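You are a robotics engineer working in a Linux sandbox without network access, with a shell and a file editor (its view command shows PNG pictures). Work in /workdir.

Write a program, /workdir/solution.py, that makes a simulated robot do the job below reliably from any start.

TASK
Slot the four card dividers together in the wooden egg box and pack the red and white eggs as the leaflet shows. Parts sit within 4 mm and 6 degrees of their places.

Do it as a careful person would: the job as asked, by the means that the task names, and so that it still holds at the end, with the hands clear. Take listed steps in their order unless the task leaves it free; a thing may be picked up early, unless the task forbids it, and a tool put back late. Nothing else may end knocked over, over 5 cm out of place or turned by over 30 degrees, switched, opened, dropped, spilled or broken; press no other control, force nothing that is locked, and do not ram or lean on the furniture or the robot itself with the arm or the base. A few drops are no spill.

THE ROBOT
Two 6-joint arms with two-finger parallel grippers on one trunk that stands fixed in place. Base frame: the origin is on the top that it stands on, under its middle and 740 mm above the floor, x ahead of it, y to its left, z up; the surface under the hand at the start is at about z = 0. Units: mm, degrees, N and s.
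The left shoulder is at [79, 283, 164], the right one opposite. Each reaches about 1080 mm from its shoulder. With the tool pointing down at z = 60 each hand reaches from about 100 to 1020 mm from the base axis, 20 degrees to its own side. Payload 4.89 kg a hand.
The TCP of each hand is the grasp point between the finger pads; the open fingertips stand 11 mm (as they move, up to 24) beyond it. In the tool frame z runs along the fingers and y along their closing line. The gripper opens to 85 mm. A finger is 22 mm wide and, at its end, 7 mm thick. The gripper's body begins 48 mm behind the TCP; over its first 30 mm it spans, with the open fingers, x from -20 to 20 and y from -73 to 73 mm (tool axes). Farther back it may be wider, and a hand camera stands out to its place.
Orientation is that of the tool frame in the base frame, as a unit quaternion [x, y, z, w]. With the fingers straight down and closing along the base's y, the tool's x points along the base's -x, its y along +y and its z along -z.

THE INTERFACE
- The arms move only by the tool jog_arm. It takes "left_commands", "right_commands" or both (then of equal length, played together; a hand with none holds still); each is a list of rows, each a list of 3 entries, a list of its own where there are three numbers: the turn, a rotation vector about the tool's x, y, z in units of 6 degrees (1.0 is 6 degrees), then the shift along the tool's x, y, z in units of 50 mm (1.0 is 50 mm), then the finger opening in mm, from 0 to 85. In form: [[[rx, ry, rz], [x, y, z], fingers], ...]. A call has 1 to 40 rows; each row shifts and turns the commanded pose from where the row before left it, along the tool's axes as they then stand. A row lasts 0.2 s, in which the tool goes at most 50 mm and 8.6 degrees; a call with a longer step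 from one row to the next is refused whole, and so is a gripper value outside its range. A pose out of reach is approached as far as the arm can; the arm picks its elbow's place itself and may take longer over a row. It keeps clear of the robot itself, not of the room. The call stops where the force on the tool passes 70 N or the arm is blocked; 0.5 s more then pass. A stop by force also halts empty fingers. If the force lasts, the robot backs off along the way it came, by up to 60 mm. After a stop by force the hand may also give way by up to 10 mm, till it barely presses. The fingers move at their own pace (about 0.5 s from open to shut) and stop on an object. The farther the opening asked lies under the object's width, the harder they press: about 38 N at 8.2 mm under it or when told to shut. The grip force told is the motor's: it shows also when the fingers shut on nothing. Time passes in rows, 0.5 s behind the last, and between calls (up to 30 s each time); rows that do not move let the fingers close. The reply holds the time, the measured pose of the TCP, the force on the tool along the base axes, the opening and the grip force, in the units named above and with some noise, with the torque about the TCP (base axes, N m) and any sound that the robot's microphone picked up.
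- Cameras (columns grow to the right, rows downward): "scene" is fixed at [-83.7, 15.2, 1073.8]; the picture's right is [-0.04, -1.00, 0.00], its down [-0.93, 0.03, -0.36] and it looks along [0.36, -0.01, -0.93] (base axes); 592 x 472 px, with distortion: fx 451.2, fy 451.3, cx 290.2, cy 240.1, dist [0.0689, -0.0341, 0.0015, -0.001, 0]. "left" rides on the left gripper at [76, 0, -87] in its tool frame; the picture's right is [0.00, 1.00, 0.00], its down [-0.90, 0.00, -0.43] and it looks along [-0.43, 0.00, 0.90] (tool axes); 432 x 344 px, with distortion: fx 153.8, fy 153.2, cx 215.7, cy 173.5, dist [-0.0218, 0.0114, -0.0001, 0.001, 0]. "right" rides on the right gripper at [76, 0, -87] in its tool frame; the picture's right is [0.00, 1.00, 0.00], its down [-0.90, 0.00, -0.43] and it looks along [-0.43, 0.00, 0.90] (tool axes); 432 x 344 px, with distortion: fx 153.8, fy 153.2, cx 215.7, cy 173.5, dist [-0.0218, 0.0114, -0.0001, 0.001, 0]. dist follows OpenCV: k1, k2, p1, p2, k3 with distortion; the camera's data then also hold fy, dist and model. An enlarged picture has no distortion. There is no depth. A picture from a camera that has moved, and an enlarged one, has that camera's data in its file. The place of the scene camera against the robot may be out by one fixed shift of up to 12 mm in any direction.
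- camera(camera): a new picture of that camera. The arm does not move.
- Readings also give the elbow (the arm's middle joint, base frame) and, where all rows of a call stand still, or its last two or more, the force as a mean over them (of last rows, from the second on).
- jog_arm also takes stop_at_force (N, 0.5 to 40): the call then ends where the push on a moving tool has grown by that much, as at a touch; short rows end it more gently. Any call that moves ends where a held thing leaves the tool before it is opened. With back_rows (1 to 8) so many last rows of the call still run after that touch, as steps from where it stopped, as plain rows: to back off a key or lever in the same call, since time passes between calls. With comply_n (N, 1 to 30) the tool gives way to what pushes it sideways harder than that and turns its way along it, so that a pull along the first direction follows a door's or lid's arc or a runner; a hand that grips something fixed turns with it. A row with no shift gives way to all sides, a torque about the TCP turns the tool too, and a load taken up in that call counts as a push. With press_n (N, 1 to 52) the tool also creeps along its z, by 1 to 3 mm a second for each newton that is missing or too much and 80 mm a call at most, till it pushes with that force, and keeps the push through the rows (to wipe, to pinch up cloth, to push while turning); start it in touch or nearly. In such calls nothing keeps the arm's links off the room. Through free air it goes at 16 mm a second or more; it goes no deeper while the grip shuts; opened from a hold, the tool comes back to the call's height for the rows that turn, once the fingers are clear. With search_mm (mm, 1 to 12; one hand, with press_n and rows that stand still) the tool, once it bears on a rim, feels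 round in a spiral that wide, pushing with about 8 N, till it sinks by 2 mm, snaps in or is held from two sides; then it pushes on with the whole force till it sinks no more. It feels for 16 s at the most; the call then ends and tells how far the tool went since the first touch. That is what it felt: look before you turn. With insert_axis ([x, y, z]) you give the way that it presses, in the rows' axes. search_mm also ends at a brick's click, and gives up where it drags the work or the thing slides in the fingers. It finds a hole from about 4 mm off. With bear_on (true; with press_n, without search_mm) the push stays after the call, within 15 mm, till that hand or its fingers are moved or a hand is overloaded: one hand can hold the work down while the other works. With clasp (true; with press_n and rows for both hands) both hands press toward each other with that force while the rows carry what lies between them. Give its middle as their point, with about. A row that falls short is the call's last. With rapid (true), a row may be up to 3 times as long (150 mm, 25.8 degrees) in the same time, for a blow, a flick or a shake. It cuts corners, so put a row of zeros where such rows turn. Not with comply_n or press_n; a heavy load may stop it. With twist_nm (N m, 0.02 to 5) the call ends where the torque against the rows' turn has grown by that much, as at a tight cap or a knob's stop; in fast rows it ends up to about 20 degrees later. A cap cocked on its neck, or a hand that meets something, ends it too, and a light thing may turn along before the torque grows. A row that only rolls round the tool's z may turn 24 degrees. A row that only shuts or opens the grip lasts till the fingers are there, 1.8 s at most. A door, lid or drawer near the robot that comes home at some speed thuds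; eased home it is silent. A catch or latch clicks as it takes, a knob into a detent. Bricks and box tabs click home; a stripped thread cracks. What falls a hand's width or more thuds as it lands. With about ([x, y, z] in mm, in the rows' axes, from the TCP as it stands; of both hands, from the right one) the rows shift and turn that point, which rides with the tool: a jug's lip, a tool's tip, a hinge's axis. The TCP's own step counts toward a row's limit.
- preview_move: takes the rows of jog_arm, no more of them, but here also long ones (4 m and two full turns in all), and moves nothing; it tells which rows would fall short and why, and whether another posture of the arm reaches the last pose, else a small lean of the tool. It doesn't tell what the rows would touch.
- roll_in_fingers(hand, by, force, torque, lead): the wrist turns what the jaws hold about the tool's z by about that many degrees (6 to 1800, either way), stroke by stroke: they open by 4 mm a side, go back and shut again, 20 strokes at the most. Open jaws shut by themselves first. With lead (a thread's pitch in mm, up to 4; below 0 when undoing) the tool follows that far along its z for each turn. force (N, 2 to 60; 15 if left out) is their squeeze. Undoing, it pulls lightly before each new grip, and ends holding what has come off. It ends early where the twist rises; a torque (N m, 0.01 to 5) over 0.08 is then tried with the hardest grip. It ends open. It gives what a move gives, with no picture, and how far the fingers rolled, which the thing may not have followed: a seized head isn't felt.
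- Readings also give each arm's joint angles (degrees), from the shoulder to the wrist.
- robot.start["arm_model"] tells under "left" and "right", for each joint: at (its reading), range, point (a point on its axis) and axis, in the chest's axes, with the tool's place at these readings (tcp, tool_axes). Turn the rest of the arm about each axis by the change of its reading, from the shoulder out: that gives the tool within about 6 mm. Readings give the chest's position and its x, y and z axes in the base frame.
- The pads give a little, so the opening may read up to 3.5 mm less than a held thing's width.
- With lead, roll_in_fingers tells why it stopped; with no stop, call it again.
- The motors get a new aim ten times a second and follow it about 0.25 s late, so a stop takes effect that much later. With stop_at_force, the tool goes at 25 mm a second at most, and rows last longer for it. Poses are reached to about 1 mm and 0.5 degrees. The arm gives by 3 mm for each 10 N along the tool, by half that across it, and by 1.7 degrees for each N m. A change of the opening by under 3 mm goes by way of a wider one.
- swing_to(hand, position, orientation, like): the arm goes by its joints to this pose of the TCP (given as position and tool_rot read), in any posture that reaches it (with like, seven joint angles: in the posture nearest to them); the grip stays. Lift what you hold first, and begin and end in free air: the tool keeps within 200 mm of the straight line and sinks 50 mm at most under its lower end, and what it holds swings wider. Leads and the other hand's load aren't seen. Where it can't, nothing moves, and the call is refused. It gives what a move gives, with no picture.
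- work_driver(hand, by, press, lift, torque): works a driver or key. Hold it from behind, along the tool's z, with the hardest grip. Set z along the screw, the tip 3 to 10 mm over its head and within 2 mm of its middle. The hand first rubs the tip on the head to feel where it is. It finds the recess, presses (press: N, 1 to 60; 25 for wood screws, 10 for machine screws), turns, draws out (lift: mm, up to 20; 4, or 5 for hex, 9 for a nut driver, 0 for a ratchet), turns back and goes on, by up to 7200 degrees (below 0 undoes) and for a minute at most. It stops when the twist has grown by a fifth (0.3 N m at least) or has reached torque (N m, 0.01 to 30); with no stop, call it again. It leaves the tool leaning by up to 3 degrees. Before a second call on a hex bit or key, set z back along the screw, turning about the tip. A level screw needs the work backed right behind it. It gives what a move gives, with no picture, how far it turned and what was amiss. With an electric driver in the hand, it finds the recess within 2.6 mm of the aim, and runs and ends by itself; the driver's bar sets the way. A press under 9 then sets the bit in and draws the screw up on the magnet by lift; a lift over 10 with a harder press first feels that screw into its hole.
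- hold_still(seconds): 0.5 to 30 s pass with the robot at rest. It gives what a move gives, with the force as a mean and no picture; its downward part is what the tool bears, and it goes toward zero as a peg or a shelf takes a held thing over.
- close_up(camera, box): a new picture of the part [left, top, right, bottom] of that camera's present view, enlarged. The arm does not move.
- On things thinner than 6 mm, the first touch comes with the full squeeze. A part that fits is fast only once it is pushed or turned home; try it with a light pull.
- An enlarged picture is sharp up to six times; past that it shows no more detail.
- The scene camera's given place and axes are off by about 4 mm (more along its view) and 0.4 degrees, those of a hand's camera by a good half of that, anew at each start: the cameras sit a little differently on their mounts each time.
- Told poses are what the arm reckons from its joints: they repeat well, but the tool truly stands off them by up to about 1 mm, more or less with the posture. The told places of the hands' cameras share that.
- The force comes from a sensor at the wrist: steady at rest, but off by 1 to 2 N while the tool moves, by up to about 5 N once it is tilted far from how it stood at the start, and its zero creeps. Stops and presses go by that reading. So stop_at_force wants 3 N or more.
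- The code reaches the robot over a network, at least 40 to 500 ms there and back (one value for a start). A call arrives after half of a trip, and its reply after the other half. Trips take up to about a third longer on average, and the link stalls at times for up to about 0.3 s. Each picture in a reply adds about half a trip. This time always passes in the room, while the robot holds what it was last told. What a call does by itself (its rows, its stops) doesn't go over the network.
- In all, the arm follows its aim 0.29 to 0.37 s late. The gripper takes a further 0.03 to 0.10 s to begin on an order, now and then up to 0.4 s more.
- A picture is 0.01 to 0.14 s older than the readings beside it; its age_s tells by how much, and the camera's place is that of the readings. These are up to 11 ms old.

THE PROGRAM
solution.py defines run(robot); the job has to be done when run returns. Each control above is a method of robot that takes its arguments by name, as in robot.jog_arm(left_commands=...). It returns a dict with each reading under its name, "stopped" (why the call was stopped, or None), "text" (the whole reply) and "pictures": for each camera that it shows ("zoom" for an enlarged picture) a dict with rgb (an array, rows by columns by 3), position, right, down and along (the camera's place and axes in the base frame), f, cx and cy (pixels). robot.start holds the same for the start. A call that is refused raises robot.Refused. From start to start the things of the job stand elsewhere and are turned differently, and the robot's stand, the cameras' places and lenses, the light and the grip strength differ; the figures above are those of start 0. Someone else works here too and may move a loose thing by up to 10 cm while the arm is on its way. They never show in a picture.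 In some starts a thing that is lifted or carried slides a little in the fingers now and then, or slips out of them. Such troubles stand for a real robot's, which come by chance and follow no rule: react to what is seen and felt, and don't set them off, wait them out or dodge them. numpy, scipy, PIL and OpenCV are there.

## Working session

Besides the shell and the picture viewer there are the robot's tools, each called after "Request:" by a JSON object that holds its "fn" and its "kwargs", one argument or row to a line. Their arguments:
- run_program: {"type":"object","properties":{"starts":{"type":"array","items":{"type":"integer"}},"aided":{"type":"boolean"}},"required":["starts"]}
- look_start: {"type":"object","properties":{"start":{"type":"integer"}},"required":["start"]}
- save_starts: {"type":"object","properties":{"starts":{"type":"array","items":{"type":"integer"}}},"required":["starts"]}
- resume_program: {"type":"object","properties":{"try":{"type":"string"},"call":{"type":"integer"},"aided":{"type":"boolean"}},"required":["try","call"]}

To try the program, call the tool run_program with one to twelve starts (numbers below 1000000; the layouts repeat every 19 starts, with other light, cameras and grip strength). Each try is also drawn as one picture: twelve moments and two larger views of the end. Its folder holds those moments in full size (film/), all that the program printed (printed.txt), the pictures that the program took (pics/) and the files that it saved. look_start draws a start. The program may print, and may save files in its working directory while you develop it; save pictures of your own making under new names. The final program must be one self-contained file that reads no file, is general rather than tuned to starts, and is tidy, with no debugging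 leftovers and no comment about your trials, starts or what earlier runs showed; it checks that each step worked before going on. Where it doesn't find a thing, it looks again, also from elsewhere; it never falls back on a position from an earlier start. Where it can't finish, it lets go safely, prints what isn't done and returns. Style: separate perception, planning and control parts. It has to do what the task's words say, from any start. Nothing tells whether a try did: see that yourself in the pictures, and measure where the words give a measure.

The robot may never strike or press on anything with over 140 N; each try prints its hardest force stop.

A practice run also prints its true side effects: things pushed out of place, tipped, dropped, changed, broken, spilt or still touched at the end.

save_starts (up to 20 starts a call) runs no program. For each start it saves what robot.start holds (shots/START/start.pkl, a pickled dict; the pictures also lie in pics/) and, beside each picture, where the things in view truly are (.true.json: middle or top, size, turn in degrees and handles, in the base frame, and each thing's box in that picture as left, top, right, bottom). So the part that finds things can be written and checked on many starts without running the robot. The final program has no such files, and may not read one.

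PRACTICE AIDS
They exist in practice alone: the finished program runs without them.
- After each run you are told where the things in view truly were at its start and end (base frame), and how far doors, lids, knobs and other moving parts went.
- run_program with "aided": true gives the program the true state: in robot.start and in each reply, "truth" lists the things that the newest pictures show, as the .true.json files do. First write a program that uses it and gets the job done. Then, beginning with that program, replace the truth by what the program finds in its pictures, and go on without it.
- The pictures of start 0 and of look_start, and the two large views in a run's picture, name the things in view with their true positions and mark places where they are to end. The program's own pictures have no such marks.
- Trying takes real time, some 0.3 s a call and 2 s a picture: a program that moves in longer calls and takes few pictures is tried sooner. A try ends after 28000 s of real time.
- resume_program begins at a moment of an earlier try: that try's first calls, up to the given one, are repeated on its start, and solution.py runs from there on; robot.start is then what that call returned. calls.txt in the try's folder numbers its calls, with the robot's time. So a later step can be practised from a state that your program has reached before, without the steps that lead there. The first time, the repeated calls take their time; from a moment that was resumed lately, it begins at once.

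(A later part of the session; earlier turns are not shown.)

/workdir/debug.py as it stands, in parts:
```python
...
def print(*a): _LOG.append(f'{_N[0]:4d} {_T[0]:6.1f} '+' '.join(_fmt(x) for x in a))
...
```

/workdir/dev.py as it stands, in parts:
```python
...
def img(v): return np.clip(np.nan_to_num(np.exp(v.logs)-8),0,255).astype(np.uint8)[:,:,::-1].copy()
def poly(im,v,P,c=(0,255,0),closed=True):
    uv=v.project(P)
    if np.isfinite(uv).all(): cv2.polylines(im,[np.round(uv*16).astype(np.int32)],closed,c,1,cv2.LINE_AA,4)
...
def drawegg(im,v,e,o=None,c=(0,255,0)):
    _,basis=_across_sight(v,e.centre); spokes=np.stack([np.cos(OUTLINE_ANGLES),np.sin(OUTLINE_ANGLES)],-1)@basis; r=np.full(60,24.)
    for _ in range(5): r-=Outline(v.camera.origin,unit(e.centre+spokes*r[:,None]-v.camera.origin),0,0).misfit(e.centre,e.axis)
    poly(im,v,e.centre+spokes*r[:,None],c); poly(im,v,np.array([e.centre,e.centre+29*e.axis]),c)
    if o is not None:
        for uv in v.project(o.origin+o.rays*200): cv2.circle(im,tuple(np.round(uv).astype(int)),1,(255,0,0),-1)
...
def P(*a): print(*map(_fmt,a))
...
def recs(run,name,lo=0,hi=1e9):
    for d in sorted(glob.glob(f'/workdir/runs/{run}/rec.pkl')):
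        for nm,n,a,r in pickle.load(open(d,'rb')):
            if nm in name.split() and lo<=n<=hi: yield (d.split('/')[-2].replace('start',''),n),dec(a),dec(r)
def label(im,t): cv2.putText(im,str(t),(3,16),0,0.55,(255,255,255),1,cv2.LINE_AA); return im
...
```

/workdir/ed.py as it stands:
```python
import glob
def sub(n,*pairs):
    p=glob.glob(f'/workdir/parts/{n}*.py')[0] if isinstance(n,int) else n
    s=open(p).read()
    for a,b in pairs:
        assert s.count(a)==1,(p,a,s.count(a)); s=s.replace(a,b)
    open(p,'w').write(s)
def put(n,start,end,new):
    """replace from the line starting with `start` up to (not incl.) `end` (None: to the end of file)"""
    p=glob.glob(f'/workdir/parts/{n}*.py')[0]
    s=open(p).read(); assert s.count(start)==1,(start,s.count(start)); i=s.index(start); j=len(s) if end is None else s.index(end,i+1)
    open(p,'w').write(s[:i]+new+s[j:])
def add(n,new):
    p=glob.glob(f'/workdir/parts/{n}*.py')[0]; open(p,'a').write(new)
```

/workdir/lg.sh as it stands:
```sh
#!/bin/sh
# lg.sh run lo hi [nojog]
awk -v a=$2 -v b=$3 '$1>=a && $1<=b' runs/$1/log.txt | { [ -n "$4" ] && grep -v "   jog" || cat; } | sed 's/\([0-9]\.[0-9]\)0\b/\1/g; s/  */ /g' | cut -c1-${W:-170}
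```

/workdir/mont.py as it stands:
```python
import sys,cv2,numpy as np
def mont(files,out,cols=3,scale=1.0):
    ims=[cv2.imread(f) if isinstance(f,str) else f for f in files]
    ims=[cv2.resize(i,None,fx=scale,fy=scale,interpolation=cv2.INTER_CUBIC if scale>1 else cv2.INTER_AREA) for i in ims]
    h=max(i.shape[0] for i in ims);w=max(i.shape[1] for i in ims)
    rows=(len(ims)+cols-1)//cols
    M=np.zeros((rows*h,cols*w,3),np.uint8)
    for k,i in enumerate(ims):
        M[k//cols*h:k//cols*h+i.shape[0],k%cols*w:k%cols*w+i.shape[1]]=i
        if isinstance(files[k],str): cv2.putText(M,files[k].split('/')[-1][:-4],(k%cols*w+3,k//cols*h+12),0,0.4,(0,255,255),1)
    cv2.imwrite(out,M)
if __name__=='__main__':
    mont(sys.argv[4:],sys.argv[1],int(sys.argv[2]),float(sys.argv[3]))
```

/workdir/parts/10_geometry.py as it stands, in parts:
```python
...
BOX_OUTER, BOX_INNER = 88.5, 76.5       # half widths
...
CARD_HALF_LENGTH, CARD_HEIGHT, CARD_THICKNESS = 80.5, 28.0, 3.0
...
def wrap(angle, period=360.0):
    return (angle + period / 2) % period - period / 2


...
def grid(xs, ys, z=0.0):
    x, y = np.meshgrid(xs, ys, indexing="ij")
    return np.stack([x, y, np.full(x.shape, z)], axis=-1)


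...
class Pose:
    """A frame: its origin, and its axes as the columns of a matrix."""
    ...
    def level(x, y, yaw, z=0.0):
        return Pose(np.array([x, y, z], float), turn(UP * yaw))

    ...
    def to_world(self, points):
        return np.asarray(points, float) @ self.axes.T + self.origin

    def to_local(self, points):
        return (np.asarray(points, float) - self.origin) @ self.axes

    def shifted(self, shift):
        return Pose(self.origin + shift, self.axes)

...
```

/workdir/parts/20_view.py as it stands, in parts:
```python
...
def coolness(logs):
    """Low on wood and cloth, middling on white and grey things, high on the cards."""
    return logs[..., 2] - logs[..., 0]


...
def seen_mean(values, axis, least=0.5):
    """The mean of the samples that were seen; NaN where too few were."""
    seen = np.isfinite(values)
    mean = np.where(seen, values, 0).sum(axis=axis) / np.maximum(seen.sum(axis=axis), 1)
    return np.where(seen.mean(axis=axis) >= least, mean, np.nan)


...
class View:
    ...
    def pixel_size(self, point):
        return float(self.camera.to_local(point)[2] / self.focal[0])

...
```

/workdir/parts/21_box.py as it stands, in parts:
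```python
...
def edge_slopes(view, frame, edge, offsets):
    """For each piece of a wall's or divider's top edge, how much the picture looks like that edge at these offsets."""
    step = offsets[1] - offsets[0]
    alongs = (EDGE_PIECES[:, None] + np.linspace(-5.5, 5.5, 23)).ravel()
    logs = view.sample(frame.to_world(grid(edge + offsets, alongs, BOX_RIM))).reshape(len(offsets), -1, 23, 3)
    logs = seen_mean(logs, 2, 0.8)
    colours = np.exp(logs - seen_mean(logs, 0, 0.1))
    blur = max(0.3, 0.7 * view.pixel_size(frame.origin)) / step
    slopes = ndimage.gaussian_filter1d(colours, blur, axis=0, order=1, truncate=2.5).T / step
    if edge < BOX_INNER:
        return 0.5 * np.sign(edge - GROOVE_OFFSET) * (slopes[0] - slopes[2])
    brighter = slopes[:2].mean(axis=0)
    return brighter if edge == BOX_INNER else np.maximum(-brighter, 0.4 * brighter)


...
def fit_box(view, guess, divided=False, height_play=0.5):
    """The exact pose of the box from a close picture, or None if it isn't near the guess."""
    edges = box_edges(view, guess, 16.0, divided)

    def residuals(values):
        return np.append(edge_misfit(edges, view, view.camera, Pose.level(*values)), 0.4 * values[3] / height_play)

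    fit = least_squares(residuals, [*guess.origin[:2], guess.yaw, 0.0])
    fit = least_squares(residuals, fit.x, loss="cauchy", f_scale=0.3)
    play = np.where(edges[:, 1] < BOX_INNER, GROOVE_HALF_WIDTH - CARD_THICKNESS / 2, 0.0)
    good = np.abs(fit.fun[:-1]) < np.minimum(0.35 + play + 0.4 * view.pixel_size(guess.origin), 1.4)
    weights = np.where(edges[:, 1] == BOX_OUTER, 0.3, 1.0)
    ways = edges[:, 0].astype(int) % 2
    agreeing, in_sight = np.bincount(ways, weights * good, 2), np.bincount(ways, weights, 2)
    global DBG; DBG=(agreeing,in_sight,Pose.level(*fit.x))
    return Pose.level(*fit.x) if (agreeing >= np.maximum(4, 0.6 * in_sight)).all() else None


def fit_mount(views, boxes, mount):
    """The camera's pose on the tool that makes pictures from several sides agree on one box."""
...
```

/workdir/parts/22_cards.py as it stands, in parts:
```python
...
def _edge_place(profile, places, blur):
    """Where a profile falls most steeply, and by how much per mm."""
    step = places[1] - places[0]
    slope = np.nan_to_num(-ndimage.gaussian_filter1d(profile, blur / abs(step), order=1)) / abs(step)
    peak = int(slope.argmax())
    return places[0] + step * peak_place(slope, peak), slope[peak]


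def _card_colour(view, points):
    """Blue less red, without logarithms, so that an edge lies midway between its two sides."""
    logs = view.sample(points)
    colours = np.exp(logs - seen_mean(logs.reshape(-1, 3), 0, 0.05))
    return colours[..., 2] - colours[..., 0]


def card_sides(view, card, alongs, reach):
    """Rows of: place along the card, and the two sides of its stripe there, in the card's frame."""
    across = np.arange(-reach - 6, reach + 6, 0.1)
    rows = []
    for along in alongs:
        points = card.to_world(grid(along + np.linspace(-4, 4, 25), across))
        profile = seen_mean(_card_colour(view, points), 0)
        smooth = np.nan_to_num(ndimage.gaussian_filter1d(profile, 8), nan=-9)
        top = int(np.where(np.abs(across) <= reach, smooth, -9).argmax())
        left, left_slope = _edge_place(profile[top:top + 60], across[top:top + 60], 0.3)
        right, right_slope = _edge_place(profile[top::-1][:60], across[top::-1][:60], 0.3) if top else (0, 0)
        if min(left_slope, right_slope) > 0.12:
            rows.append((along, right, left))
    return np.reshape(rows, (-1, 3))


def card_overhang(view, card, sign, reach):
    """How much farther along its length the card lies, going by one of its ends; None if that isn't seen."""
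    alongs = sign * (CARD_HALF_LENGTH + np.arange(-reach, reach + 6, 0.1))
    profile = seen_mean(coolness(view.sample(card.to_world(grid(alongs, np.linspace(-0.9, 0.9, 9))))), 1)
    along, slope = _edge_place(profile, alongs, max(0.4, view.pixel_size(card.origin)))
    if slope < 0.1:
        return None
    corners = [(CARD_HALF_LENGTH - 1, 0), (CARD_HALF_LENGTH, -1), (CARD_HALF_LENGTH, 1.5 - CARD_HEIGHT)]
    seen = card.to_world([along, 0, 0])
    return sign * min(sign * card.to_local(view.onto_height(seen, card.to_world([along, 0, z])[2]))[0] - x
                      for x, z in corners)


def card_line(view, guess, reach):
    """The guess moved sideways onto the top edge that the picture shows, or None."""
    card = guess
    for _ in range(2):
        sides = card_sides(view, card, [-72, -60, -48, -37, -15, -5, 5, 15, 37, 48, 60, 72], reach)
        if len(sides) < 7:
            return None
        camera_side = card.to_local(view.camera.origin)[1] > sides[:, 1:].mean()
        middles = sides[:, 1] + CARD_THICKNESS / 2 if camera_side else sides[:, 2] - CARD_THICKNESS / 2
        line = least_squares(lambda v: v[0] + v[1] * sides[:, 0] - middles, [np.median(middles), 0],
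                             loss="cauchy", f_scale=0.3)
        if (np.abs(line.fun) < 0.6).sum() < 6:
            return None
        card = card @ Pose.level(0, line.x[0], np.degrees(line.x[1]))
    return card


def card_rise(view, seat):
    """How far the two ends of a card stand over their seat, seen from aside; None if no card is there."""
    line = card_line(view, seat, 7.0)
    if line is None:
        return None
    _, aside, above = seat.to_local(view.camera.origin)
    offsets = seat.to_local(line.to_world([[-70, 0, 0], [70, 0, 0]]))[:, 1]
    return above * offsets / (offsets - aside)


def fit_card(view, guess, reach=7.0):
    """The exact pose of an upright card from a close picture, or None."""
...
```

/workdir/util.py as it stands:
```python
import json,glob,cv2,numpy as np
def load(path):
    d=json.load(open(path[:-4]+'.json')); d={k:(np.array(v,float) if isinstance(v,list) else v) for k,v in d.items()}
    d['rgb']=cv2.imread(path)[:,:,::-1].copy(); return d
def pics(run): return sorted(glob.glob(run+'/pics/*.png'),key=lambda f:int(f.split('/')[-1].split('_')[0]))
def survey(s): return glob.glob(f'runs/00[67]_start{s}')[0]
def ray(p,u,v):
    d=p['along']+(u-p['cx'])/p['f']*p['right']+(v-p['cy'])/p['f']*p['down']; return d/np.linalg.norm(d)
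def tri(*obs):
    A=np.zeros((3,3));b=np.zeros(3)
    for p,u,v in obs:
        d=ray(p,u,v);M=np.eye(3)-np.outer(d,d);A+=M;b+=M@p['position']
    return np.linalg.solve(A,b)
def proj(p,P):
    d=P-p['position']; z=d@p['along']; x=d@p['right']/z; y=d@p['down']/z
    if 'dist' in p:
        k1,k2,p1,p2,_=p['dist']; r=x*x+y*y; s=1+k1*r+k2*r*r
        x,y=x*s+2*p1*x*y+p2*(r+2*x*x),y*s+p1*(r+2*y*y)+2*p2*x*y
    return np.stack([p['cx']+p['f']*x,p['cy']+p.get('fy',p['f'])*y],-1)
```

```bash
cd /workdir && OMP_NUM_THREADS=1 python3 -u a2.py | grep "^W" | head -24
```

```text
W ('012_13', 134) False 51 270 [  1.4 -50.8   0.1] [20.8  5. ] [27.3  6.6]
W ('012_13', 154) False 52 270 [  1.2 -51.2   0.1] [19.9  6. ] [28.6  8.8]
W ('012_0', 163) False 52 270 [  1.2 -50.4  -0.2] [21.4 12. ] [26.  15.6]
W ('012_13', 176) True 52 0 [52.7 -0.   0. ] [22.  31.6] [36.6 38.9]
W ('012_13', 193) True 52 347 [52.8  0.5  0.8] [23.  28.6] [35.7 38.9]
W ('012_0', 213) True 52 0 [53.2  0.3 -0.4] [24.  31.6] [35.4 38.9]
W ('012_10', 128) False 51 270 [ -1.1 -52.8   0.1] [20.5  7. ] [28.6  8.5]
W ('012_14', 131) False 51 270 [ -1.3 -50.9   0.1] [20.1  6. ] [27.   6.3]
W ('012_10', 150) False 52 270 [ -1.3 -53.    0.2] [19.6  6. ] [28.6  6.3]
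W ('012_14', 153) False 52 270 [ -1.5 -50.8   0.2] [21.4  6. ] [26.   6.3]
W ('012_10', 172) True 52 0 [52.7 -0.1 -0. ] [24.  30.7] [36.6 39.2]
W ('012_14', 175) True 52 0 [52.   0.4 -0.3] [24.  30.6] [34.6 33.9]
W ('012_14', 227) True 52 270 [ -0.  -51.9   0.3] [22.7 16. ] [27.3 24.4]
W ('012_15', 126) False 51 270 [ -1.  -50.8   0.4] [21.4  6. ] [26.   6.6]
W ('012_15', 146) False 52 270 [ -1.  -50.4   0.4] [21.1  7. ] [26.   7.6]
W ('012_2', 129) False 51 270 [  1.3 -51.7   0.6] [19.8  6. ] [28.6  6.3]
W ('012_2', 149) False 52 270 [  1.3 -51.4   0.3] [19.9  7. ] [26.   7.6]
W ('012_2', 171) True 52 0 [52.4 -0.4 -0.3] [24.  29.9] [36.6 39.5]
W ('012_2', 188) True 52 347 [53.4  0.3 -0.3] [22.  29.7] [35.7 38.9]
W ('012_5', 143) False 51 270 [  0.7 -52.5   0.3] [21.4  5. ] [28.6  6.3]
W ('012_5', 167) False 52 270 [  0.5 -52.2   0.1] [21.1  6. ] [28.6  6.3]
W ('012_5', 227) True 52 0 [53.  -0.4 -0.2] [16.  22.6] [26.6 29.9]
W ('012_5', 305) True 52 90 [ 0.7 52.1  0.1] [23.6 17.2] [30.9 23.4]
W ('012_3', 135) False 51 270 [  0.2 -53.1   0.3] [21.4  6. ] [27.3  6.3]
```

```bash
cd /workdir && cat > e.py <<'E'
from ed import *
sub(21,('''    return brighter if edge == BOX_INNER else np.maximum(-brighter, 0.4 * brighter)
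''','''    if edge == BOX_OUTER:
        return np.maximum(-brighter, 0.4 * brighter)
    card_beyond = shifted(coolness(logs), 1.5 / step, 0).T > seen_mean(coolness(logs).ravel(), 0, 0.0) + 0.25
    return brighter * ~card_beyond
'''),('''    ways = edges[:, 0].astype(int) % 2
    agreeing, in_sight = np.bincount(ways, weights * good, 2), np.bincount(ways, weights, 2)
''','''    ways = edges[:, 0].astype(int) % 2
    agreeing, in_sight = np.bincount(ways, weights * good, 2), np.bincount(ways, weights, 2)
    lines = [(edges[:, :2] == line).all(axis=1) for line in np.unique(edges[weights == 1, :2], axis=0)]
    global DBG; DBG=(agreeing,in_sight,Pose.level(*fit.x))
    if any(line.sum() >= 6 and good[line].mean() < 0.2 for line in lines):
        return None
'''),('''    global DBG; DBG=(agreeing,in_sight,Pose.level(*fit.x))
    return Pose''','''    return Pose'''),('0.6 * in_sight','0.55 * in_sight'))
E
python3 e.py; OMP_NUM_THREADS=1 python3 -u a2.py | cut -c1-200
```

```text
W ('012_13', 154) False 52 270 [  1.2 -50.5   0.1] [20.2  5. ] [28.6  8.8]
W ('012_14', 153) False 52 270 [ -1.6 -50.3   0.2] [21.1  4. ] [26.   6.3]
W ('012_2', 129) False 51 270 [  1.4 -50.8   0.5] [19.8  4. ] [28.6  6.3]
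W ('012_3', 135) False 51 270 [  0.2 -52.    0.3] [21.4  4. ] [27.3  6.3]
W ('012_9', 127) False 51 270 [ -0.5 -39.1  -0.1] [14.  8.] [14.6 13. ]
012_start0 False 9 fail [] err max 2.4 z 0.3 yaw 0.1 old 2.4 min ag 12.3 share 0.71 wrong 0 0.35 t0.10
012_start0 True 21 fail [] err max 1.8 z 0.7 yaw 0.3 old 1.7 min ag 8.6 share 0.61 wrong 0 0.34 t0.16
012_start10 False 8 fail [] err max 1.6 z 0.3 yaw 0.1 old 1.6 min ag 13.6 share 0.80 wrong 0 0.48 t0.11
012_start10 True 18 fail [] err max 2.0 z 0.8 yaw 0.1 old 1.9 min ag 9.1 share 0.78 wrong 0 0.33 t0.15
012_start13 False 8 fail [] err max 1.9 z 0.3 yaw 0.4 old 1.9 min ag 13.0 share 0.82 wrong 1 0.57 t0.10
012_start13 True 24 fail [] err max 0.6 z 0.8 yaw 0.2 old 0.6 min ag 7.3 share 0.82 wrong 0 0.45 t0.15
012_start14 False 8 fail [] err max 1.9 z 0.3 yaw 0.1 old 1.9 min ag 13.6 share 0.71 wrong 1 0.63 t0.11
012_start14 True 38 fail [] err max 0.7 z 0.4 yaw 0.1 old 0.9 min ag 10.9 share 0.67 wrong 0 0.35 t0.15
012_start15 False 8 fail [] err max 1.7 z 0.4 yaw 0.3 old 1.8 min ag 13.6 share 0.79 wrong 0 0.21 t0.11
012_start15 True 25 fail [] err max 0.6 z 0.9 yaw 0.1 old 1.2 min ag 7.3 share 0.73 wrong 0 0.33 t0.14
012_start17 False 2 fail [] err max 1.5 z 0.5 yaw 0.2 old 1.5 min ag 12.6 share 0.80 wrong 0 0.15 t0.09
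012_start2 False 8 fail [] err max 1.8 z 0.4 yaw 0.1 old 1.8 min ag 13.6 share 0.88 wrong 1 0.63 t0.10
012_start2 True 27 fail [] err max 1.3 z 1.2 yaw 0.2 old 1.5 min ag 7.6 share 0.78 wrong 0 0.34 t0.13
012_start3 False 8 fail [] err max 1.4 z 0.3 yaw 0.5 old 1.4 min ag 12.6 share 0.73 wrong 1 0.63 t0.09
012_start3 True 35 fail [] err max 1.2 z 0.9 yaw 0.5 old 1.0 min ag 7.6 share 0.64 wrong 0 0.49 t0.13
012_start5 False 8 fail [] err max 1.2 z 0.9 yaw 0.3 old 1.2 min ag 13.6 share 0.68 wrong 0 0.30 t0.10
012_start5 True 28 fail [] err max 0.8 z 0.9 yaw 0.2 old 1.3 min ag 9.9 share 0.83 wrong 0 0.51 t0.14
012_start7 False 8 fail [] err max 2.4 z 0.2 yaw 0.1 old 2.4 min ag 13.0 share 0.92 wrong 0 0.39 t0.09
012_start7 True 2 fail [] err max 2.3 z 0.5 yaw 0.1 old 2.1 min ag 32.6 share 0.95 wrong 0 0.37 t0.14
012_start8 False 2 fail [] err max 1.4 z 0.3 yaw 0.2 old 1.4 min ag 13.6 share 0.73 wrong 0 0.09 t0.10
012_start9 False 8 fail [] err max 1.2 z 0.2 yaw 0.1 old 1.2 min ag 13.6 share 0.94 wrong 1 0.62 t0.10
012_start9 True 29 fail [] err max 0.4 z 0.6 yaw 0.1 old 1.0 min ag 8.8 share 0.73 wrong 0 0.38 t0.14
```

```bash
cd /workdir && python3 - <<'E'
from ed import *
sub(21,('    global DBG; DBG=(agreeing,in_sight,Pose.level(*fit.x))\n',''),('np.maximum(4, 0.55','np.maximum(6, 0.55'))
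E
./lg.sh 012_start8 84 110 | grep -v head; grep -h "card_rise" runs/012_*/log.txt | awk '{$1="";$2="";$3="";$4="";printf "%s",$0}' | tr -s ' '; cat > a1.py <<'E'
from dev import *
ims=[]
for key,a,r in recs('012_start*','card_rise'):
    if r is None or np.abs(r).max()>1.3:
        v,s=a; im=img(v); poly(im,v,s.to_world([[-80,0,0],[80,0,0]]),closed=False); ims.append(label(im,(key,r)))
        if r is None: print(key,s.to_local(v.camera.origin),card_sides(v,s,[-72, -60, -48, -37, -15, -5, 5, 15, 37, 48, 60, 72],7.).T)
mont(ims[:8],'tmp/a.png',4,1.0)
E
python3 a1.py
```

```text
 84 109.4 jog l 1 (287.5, 147.9, 52.4) F (-0.1, -0.3, -0.5) M (0.06, 0.0, 0.01) 15.9 0.1 
 85 111.5 jog l 6 (287.3, 148.1, 90.2) F (-0.1, -0.3, -0.1) M (0.07, 0.0, -0.01) 15.9 0.1 
 85 111.5 # check_seat left <[ 0. 26. 42.] y0.0>
 87 114.5 jog l 8 (251.8, 68.0, 125.5) F (0.2, -0.1, -0.6) M (0.04, 0.02, 0.0) 15.9 0.1 
 88 114.5 fit_box => <[285.2 121.8 0.2] y-6.4>
 88 114.5 card_rise => None
 88 114.5 Looking again: the card doesn't sit in its grooves.
 88 114.5 # survey
 90 122.0 jog l 30 (449.9, 340.8, 430.2) F (0.8, -0.5, -0.1) M (0.1, 0.11, 0.02) 15.9 0.1 
 91 122.0 search_box => <[285.5 124.2 0. ] y-7.0>
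 92 122.0 measure_egg W[426.7 112.3 29.3] t0 0.0 => W[428.4 113. 29.8] t0
 94 125.9 jog l 8 (339.5, 200.6, 440.4) F (0.2, 0.3, -0.4) M (0.0, 0.02, 0.0) 15.9 0.0 
 95 125.9 search_box => <[282.7 122. 0. ] y-5.0>
 96 125.9 measure_egg W[ 480.1 -222.9 21.1] t115 b18 0.0 => W[ 480.2 -222.7 21.3] t115 b18
 97 125.9 measure_egg W[ 382.4 -304.3 29.7] t0 0.0 => W[ 382.5 -304. 29.9] t0
 98 125.9 measure_egg W[438.4 -3.9 29.4] t0 0.0 => W[438.4 -3.7 29.6] t0
 99 125.9 measure_egg W[428.4 113. 29.8] t0 0.0 => W[426.9 112.5 29.2] t0
 100 125.9 measure_egg W[ 343. -168. 26.] t0 4.0 => None
 101 125.9 measure_egg W[ 277. -171. 26.] t0 4.0 => None
 102 125.9 measure_egg W[ 343. -102. 26.] t0 4.0 => None
 103 125.9 measure_egg W[ 274. -228. 26.] t0 4.0 => None
 105 135.7 jog l 11 (311.6, 321.7, 169.8) F (0.4, 0.1, 0.6) M (0.02, 0.06, 0.01) 15.9 0.1 
 106 135.7 fit_card <[352.8 325.3 36. ] y88.0> => <[354.7 328. 36. ] y87.2>
 106 135.7 notch_contrast => 0.01
 107 135.7 fit_card <[269.4 330.9 36. ] y86.0> => <[270.6 332.3 36. ] y87.3>
 107 135.7 notch_contrast => 0.03
 108 135.7 fit_card <[229.1 333.6 36. ] y88.0> => <[228.5 334.3 36. ] y87.2>
 108 135.7 notch_contrast => 1.34
 110 139.5 jog r 9 (419.9, -329.9, 560.0) F (0.0, 1.2, -0.4) M (-0.19, -0.01, 0.02) 85.2 0.0 
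 [0.4 1.1] [ 0.9 -0.4] [-0.9 -0.7] [1.3 0.5] [ 1.1 -0.5] [0.5 1. ] [-0.9 -1. ] [ 1. -0.4] [-0.7 1. ] [-0.3 -0.3] [-0.6 0.8] [1.1 1.2] [-0.4 0.9] [-0.5 -0.8] [0.9 0.1] [-1.3 -0.8] [0.2 0.8] [ 0.3 -0.6] [1.2 1.5] [0.2 0.6] None [1.2 0.4] [-0.5 -0.5] [-0.7 -1.2] [0.5 1.3] [-0.8 0.3] [-0.4 0.2] [-0.8 -0.1] [1. 1.4] [-0.7 -0.7] [0.4 0.3] [-0.1 -0.8] [-0.1 0.5] [0.8 1. ] [-0.1 -0.4] [ 0.7 -0.4] [-0.7 -1.1] None [-0.6 0.1] [-0.3 -0.6] [1. 0.1] [0.6 1.2]('012_17', 104) [  46.  -107.5  171.7] [[ 5.  15.  37.  48.  60.  72. ]
 [-1.6 -1.5 -1.6 -1.5 -1.7 -1.7]
 [ 1.8  1.8  1.7  1.8  1.8  1.8]]
('012_8', 88) [  39.5 -114.4  168.7] [[-5.  37.  48.  60.  72. ]
 [-1.4 -1.4 -1.3 -1.3 -1.2]
 [ 1.9  1.9  1.9  1.9  1.9]]
```

View /workdir/tmp/a.png

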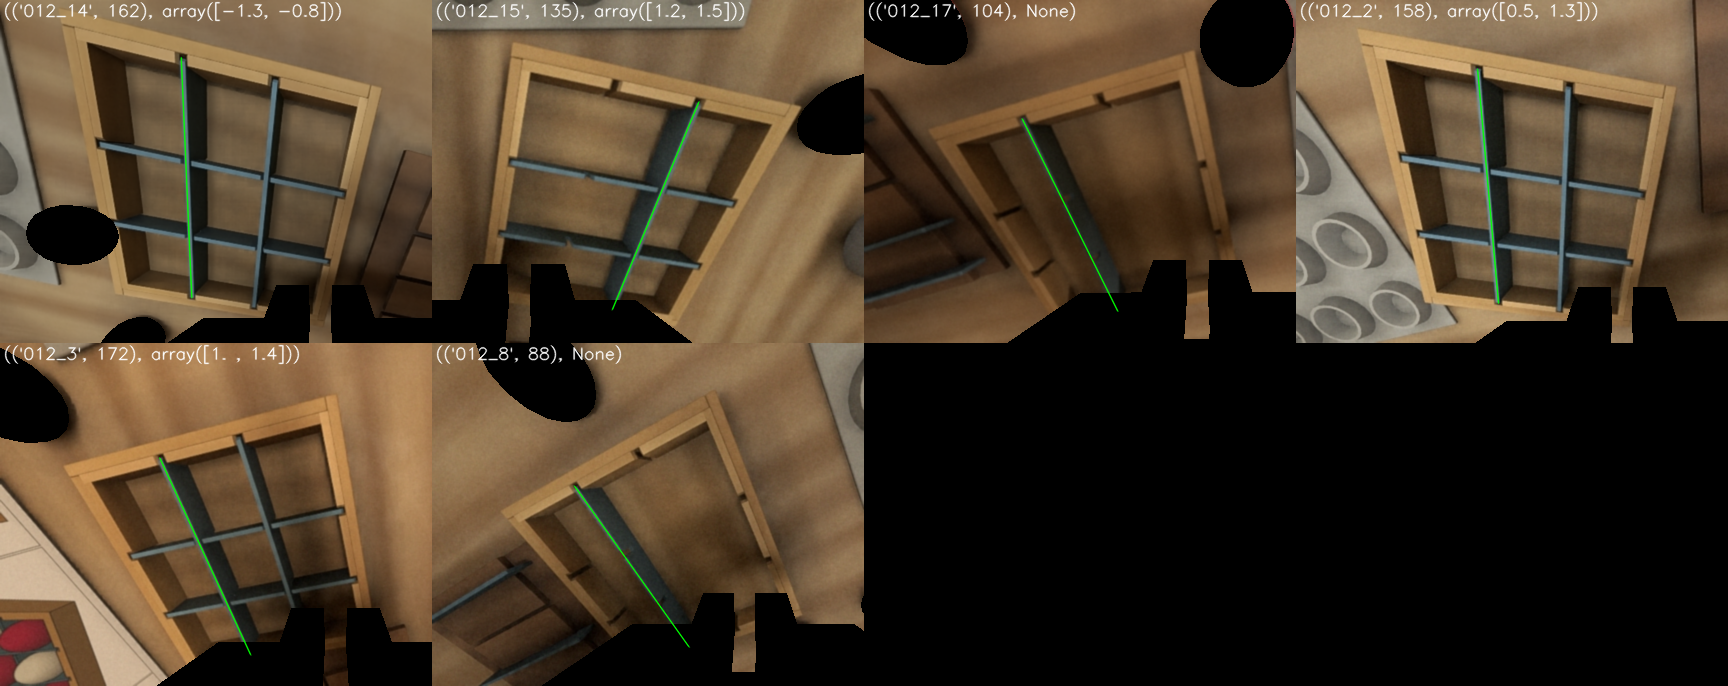

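```bash
cd /workdir && python3 - <<'E'
from ed import *
put(22,'def card_sides','def card_overhang','')
put(22,'def card_line','def card_rise','''def card_line(view, guess, reach):
    """The guess moved sideways onto the card's top, going by the edge that faces away from the camera; or None."""
    card = guess
    for _ in range(2):
        away = -1.0 if card.to_local(view.camera.origin)[1] > 0 else 1.0
        across = away * np.arange(-reach, reach + CARD_THICKNESS, 0.1)
        rows = []
        for along in (-71, -60, -48, -37, -15, -5, 5, 15, 37, 48, 60, 71):
            profile = seen_mean(_card_colour(view, card.to_world(grid(along + np.linspace(-4, 4, 25), across))), 0)
            rows.append((along, *_edge_place(profile, across, max(0.3, 0.6 * view.pixel_size(card.origin)))))
        alongs, edges, slopes = np.array(rows).T
        alongs, middles = alongs[slopes > 0.1], edges[slopes > 0.1] - away * CARD_THICKNESS / 2
        if len(alongs) < 7:
            return None
        line = least_squares(lambda v: v[0] + v[1] * alongs - middles, [np.median(middles), 0], loss="cauchy", f_scale=0.3)
        if (np.abs(line.fun) < 0.6).sum() < 6:
            return None
        card = card @ Pose.level(0, line.x[0], np.degrees(line.x[1]))
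    return card


''')
E
cat > a1.py <<'E'
from dev import *
o=[]
for key,a,r in recs('012_start*','card_rise'):
    n=card_rise(*a); o.append(n)
    other=a[1]@Pose.level(0,-52*np.sign(1),0)
print([x for x in o if x is None],np.abs([x for x in o if x is not None]).max())
d=[]
for key,a,r in recs('01*','fit_card'):
    n=fit_card(*a)
    if n is None or r is None: P(key,n,r)
    else: d.append([*r.to_local(n.origin)[:2],wrap(n.yaw-r.yaw)])
print(len(d),np.abs(d).max(0))
ims=[]
for key,a,r in recs('012_start*','measure_egg'):
    v,g,s=a[:3]
    if r is None and not (g.centre[2]==26):
        P(key,g,s,len(g.outlines),'cam',v.camera.origin[2])
        if g.outlines: continue
        im=v.raw; drawegg(im,v,g); ims.append(label(im,key))
print(len(ims)); mont(ims[:20],'tmp/a.png',5,0.8)
E
python3 a1.py
```

```text
[] 1.469154947787192
(011_1, 121) None None
(011_1, 137) None None
(011_1, 174) None None
(011_1, 175) None None
(011_1, 176) None None
(011_1, 177) None None
(011_1, 192) <[309.4 319.4  36. ] y104.5> None
(011_1, 193) None None
(011_1, 210) None None
(011_1, 231) <[266.6 302.5  36. ] y104.6> None
(011_1, 264) None None
(011_1, 312) None None
(011_1, 313) None None
(011_1, 314) None None
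(011_1, 315) None None
(011_1, 332) <[309.6 319.4  36. ] y104.5> None
(011_1, 333) None None
(011_1, 350) None None
(011_1, 371) <[266.7 302.5  36. ] y104.6> None
(011_1, 407) None None
(011_1, 455) None None
(011_1, 456) None None
(011_1, 457) None None
(011_1, 458) None None
(011_1, 475) <[309.3 319.3  36. ] y104.5> None
(011_1, 476) None None
(011_1, 491) None None
(011_1, 512) <[266.5 302.5  36. ] y104.6> None
(011_1, 548) None None
(011_1, 598) None None
(011_1, 599) None None
(011_1, 600) None None
(011_1, 601) None None
(011_1, 617) <[309.4 319.1  36. ] y104.5> None
(011_1, 618) None None
(011_1, 635) None None
(011_1, 656) <[266.4 302.3  36. ] y104.6> None
(011_1, 692) None None
(011_1, 739) None None
(011_1, 740) None None
(011_1, 741) None None
(011_1, 742) None None
(011_1, 760) <[309.5 319.5  36. ] y104.6> None
(011_1, 761) None None
(011_1, 778) None None
(011_1, 799) <[266.5 302.2  36. ] y104.6> None
(011_1, 830) None None
(011_1, 880) None None
(011_1, 881) None None
(011_1, 882) None None
(011_1, 883) None None
(011_1, 901) <[309.5 319.3  36. ] y104.5> None
(011_1, 902) None None
(011_1, 918) None None
(011_1, 937) <[309.3 319.3  36. ] y104.6> None
(011_1, 939) <[266.4 302.4  36. ] y104.6> None
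(011_1, 974) None None
(011_1, 991) None None
(011_1, 1029) None None
(011_1, 1030) None None
(011_1, 1031) None None
(011_1, 1032) None None
(011_1, 1050) <[309.6 319.4  36. ] y104.5> None
(011_1, 1051) None None
(011_1, 1068) None None
(011_1, 1090) <[266.5 302.4  36. ] y104.6> None
(011_1, 1122) None None
(011_1, 1139) None None
(011_1, 1177) None None
(011_1, 1178) None None
(011_1, 1179) None None
(011_1, 1180) None None
(011_1, 1195) <[309.5 319.5  36. ] y104.5> None
(011_1, 1196) None None
(011_1, 1211) None None
(011_1, 1232) <[266.4 302.2  36. ] y104.6> None
(011_1, 1266) None None
(011_1, 1281) None None
(011_1, 1318) None None
(011_1, 1319) None None
(011_1, 1320) None None
(011_1, 1321) None None
(011_1, 1337) <[309.4 319.3  36. ] y104.5> None
(011_1, 1338) None None
(011_1, 1356) None None
(011_1, 1379) <[266.6 302.5  36. ] y104.6> None
(011_1, 1410) None None
(011_1, 1460) None None
(011_1, 1461) None None
(011_1, 1462) None None
(011_1, 1463) None None
(011_1, 1479) <[309.6 319.3  36. ] y104.6> None
(011_1, 1480) None None
(011_1, 1497) None None
(011_1, 1518) <[266.4 302.4  36. ] y104.6> None
(011_1, 1552) None None
(011_1, 1602) None None
(011_1, 1603) None None
(011_1, 1604) None None
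(011_1, 1605) None None
(011_1, 1621) <[309.5 319.4  36. ] y104.5> None
(011_1, 1622) None None
(011_1, 1640) None None
(011_1, 1661) <[266.6 302.3  36. ] y104.6> None
(011_1, 1693) None None
(011_1, 1741) None None
(011_1, 1742) None None
(011_1, 1743) None None
(011_1, 1744) None None
(011_1, 1761) <[309.5 319.2  36. ] y104.6> None
(011_1, 1762) None None
(011_1, 1779) None None
(011_1, 1800) <[266.6 302.4  36. ] y104.6> None
(011_1, 1836) None None
(011_1, 1888) None None
(011_1, 1889) None None
(011_1, 1890) None None
(011_1, 1891) None None
(011_1, 1909) <[309.7 319.7  36. ] y104.5> None
(011_1, 1910) None None
(011_1, 1927) None None
(011_1, 1948) <[266.4 302.3  36. ] y104.6> None
(011_1, 1983) None None
(011_1, 2032) None None
(011_1, 2033) None None
(011_1, 2034) None None
(011_1, 2035) None None
(011_1, 2051) <[309.4 319.4  36. ] y104.5> None
(011_1, 2052) None None
(011_1, 2068) None None
(011_1, 2089) <[266.5 302.3  36. ] y104.6> None
(011_1, 2121) None None
(011_1, 2168) None None
(011_1, 2169) None None
(011_1, 2170) None None
(011_1, 2171) None None
(011_1, 2189) <[309.4 319.4  36. ] y104.5> None
(011_1, 2190) None None
(011_1, 2209) None None
(011_1, 2229) <[309.4 319.2  36. ] y104.6> None
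(011_1, 2231) <[266.4 302.   36. ] y104.6> None
(011_1, 2265) None None
(011_1, 2283) None None
(011_1, 2320) None None
(011_1, 2321) None None
(011_1, 2322) None None
(011_1, 2323) None None
(011_1, 2340) <[309.6 319.3  36. ] y104.6> None
(011_1, 2341) None None
(011_1, 2355) None None
(011_1, 2376) <[266.7 302.2  36. ] y104.6> None
(011_1, 2408) None None
(011_1, 2424) None None
(011_1, 2464) None None
(011_1, 2465) None None
(011_1, 2466) None None
(011_1, 2467) None None
(011_1, 2483) <[309.5 319.3  36. ] y104.5> None
(011_1, 2484) None None
(011_1, 2501) None None
(011_1, 2520) <[309.5 319.6  36. ] y104.6> None
(011_1, 2522) <[266.6 302.3  36. ] y104.6> None
(011_1, 2555) None None
(011_1, 2603) None None
(011_1, 2604) None None
(011_1, 2605) None None
(011_1, 2606) None None
(011_1, 2624) <[309.5 319.6  36. ] y104.5> None
(011_1, 2625) None None
(011_1, 2640) None None
(011_1, 2661) <[266.6 302.2  36. ] y104.6> None
(011_1, 2692) None None
(011_1, 2740) None None
(011_1, 2741) None None
(011_1, 2742) None None
(011_1, 2743) None None
(011_1, 2761) <[309.1 319.4  36. ] y104.5> None
(011_1, 2762) None None
(011_1, 2780) None None
(011_1, 2801) <[266.4 302.3  36. ] y104.6> None
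(012_17, 151) None None
272 [3.8 0.  0.1]
(012_0, 389) W[265.3  77.4  44.6] t0 14.00 0 cam 525.29
(012_15, 185) R[464.7   2.9  28.6] t0 0.00 1 cam 196.66
(012_15, 185) R[464.7   2.9  28.6] t0 0.00 0 cam 196.66
(012_15, 189) W[438.1 115.5  29.3] t0 0.00 1 cam 531.36
(012_15, 189) W[438.1 115.5  29.3] t0 0.00 0 cam 531.36
(012_2, 425) R[394.4 120.6  42.8] t0 14.11 0 cam 306.44
(012_3, 364) W[ 500.6 -395.2   25.6] t5 b-73 0.00 0 cam 181.29
(012_5, 552) R[ 335.4 -138.4   44.1] t0 15.63 0 cam 307.93
(012_7, 202) R[ 445.4 -162.7   28.1] t0 0.00 1 cam 189.11
(012_7, 202) R[ 445.4 -162.7   28.1] t0 0.00 0 cam 189.11
(012_7, 236) R[303.5  -8.   20. ] t97 b94 0.00 1 cam 116.64
(012_7, 236) R[303.5  -8.   20. ] t97 b94 0.00 0 cam 116.64
(012_7, 249) R[303.6  -8.1  20.1] t96 b94 0.00 1 cam 116.92
(012_7, 249) R[303.6  -8.1  20.1] t96 b94 0.00 0 cam 116.92
(012_7, 262) R[303.8  -7.9  20.1] t96 b94 0.00 1 cam 115.73
(012_7, 262) R[303.8  -7.9  20.1] t96 b94 0.00 0 cam 115.73
(012_9, 210) R[232.5  29.7  43.2] t1 b-115 14.04 0 cam 209.33
(012_9, 429) R[338.5 130.4  44.9] t0 16.33 0 cam 277.34
(012_9, 432) R[287.3  78.   43.9] t0 16.33 0 cam 277.34
(012_9, 440) R[234.   31.   44.4] t0 16.33 1 cam 208.75
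(012_9, 440) R[234.   31.   44.4] t0 16.33 0 cam 208.75
(012_9, 459) R[285.6  82.2  45.2] t0 16.33 1 cam 221.03
(012_9, 489) R[237.2 133.7  44.2] t0 16.07 0 cam 307.33
(012_9, 490) R[333.4  28.5  45.4] t0 16.07 0 cam 307.33
(012_9, 494) R[339.  129.6  44.7] t0 16.07 0 cam 307.33
(012_9, 495) R[233.1  31.2  44.9] t0 16.07 0 cam 307.33
(012_9, 496) R[286.5  80.9  44.3] t0 16.07 0 cam 307.33
19
```

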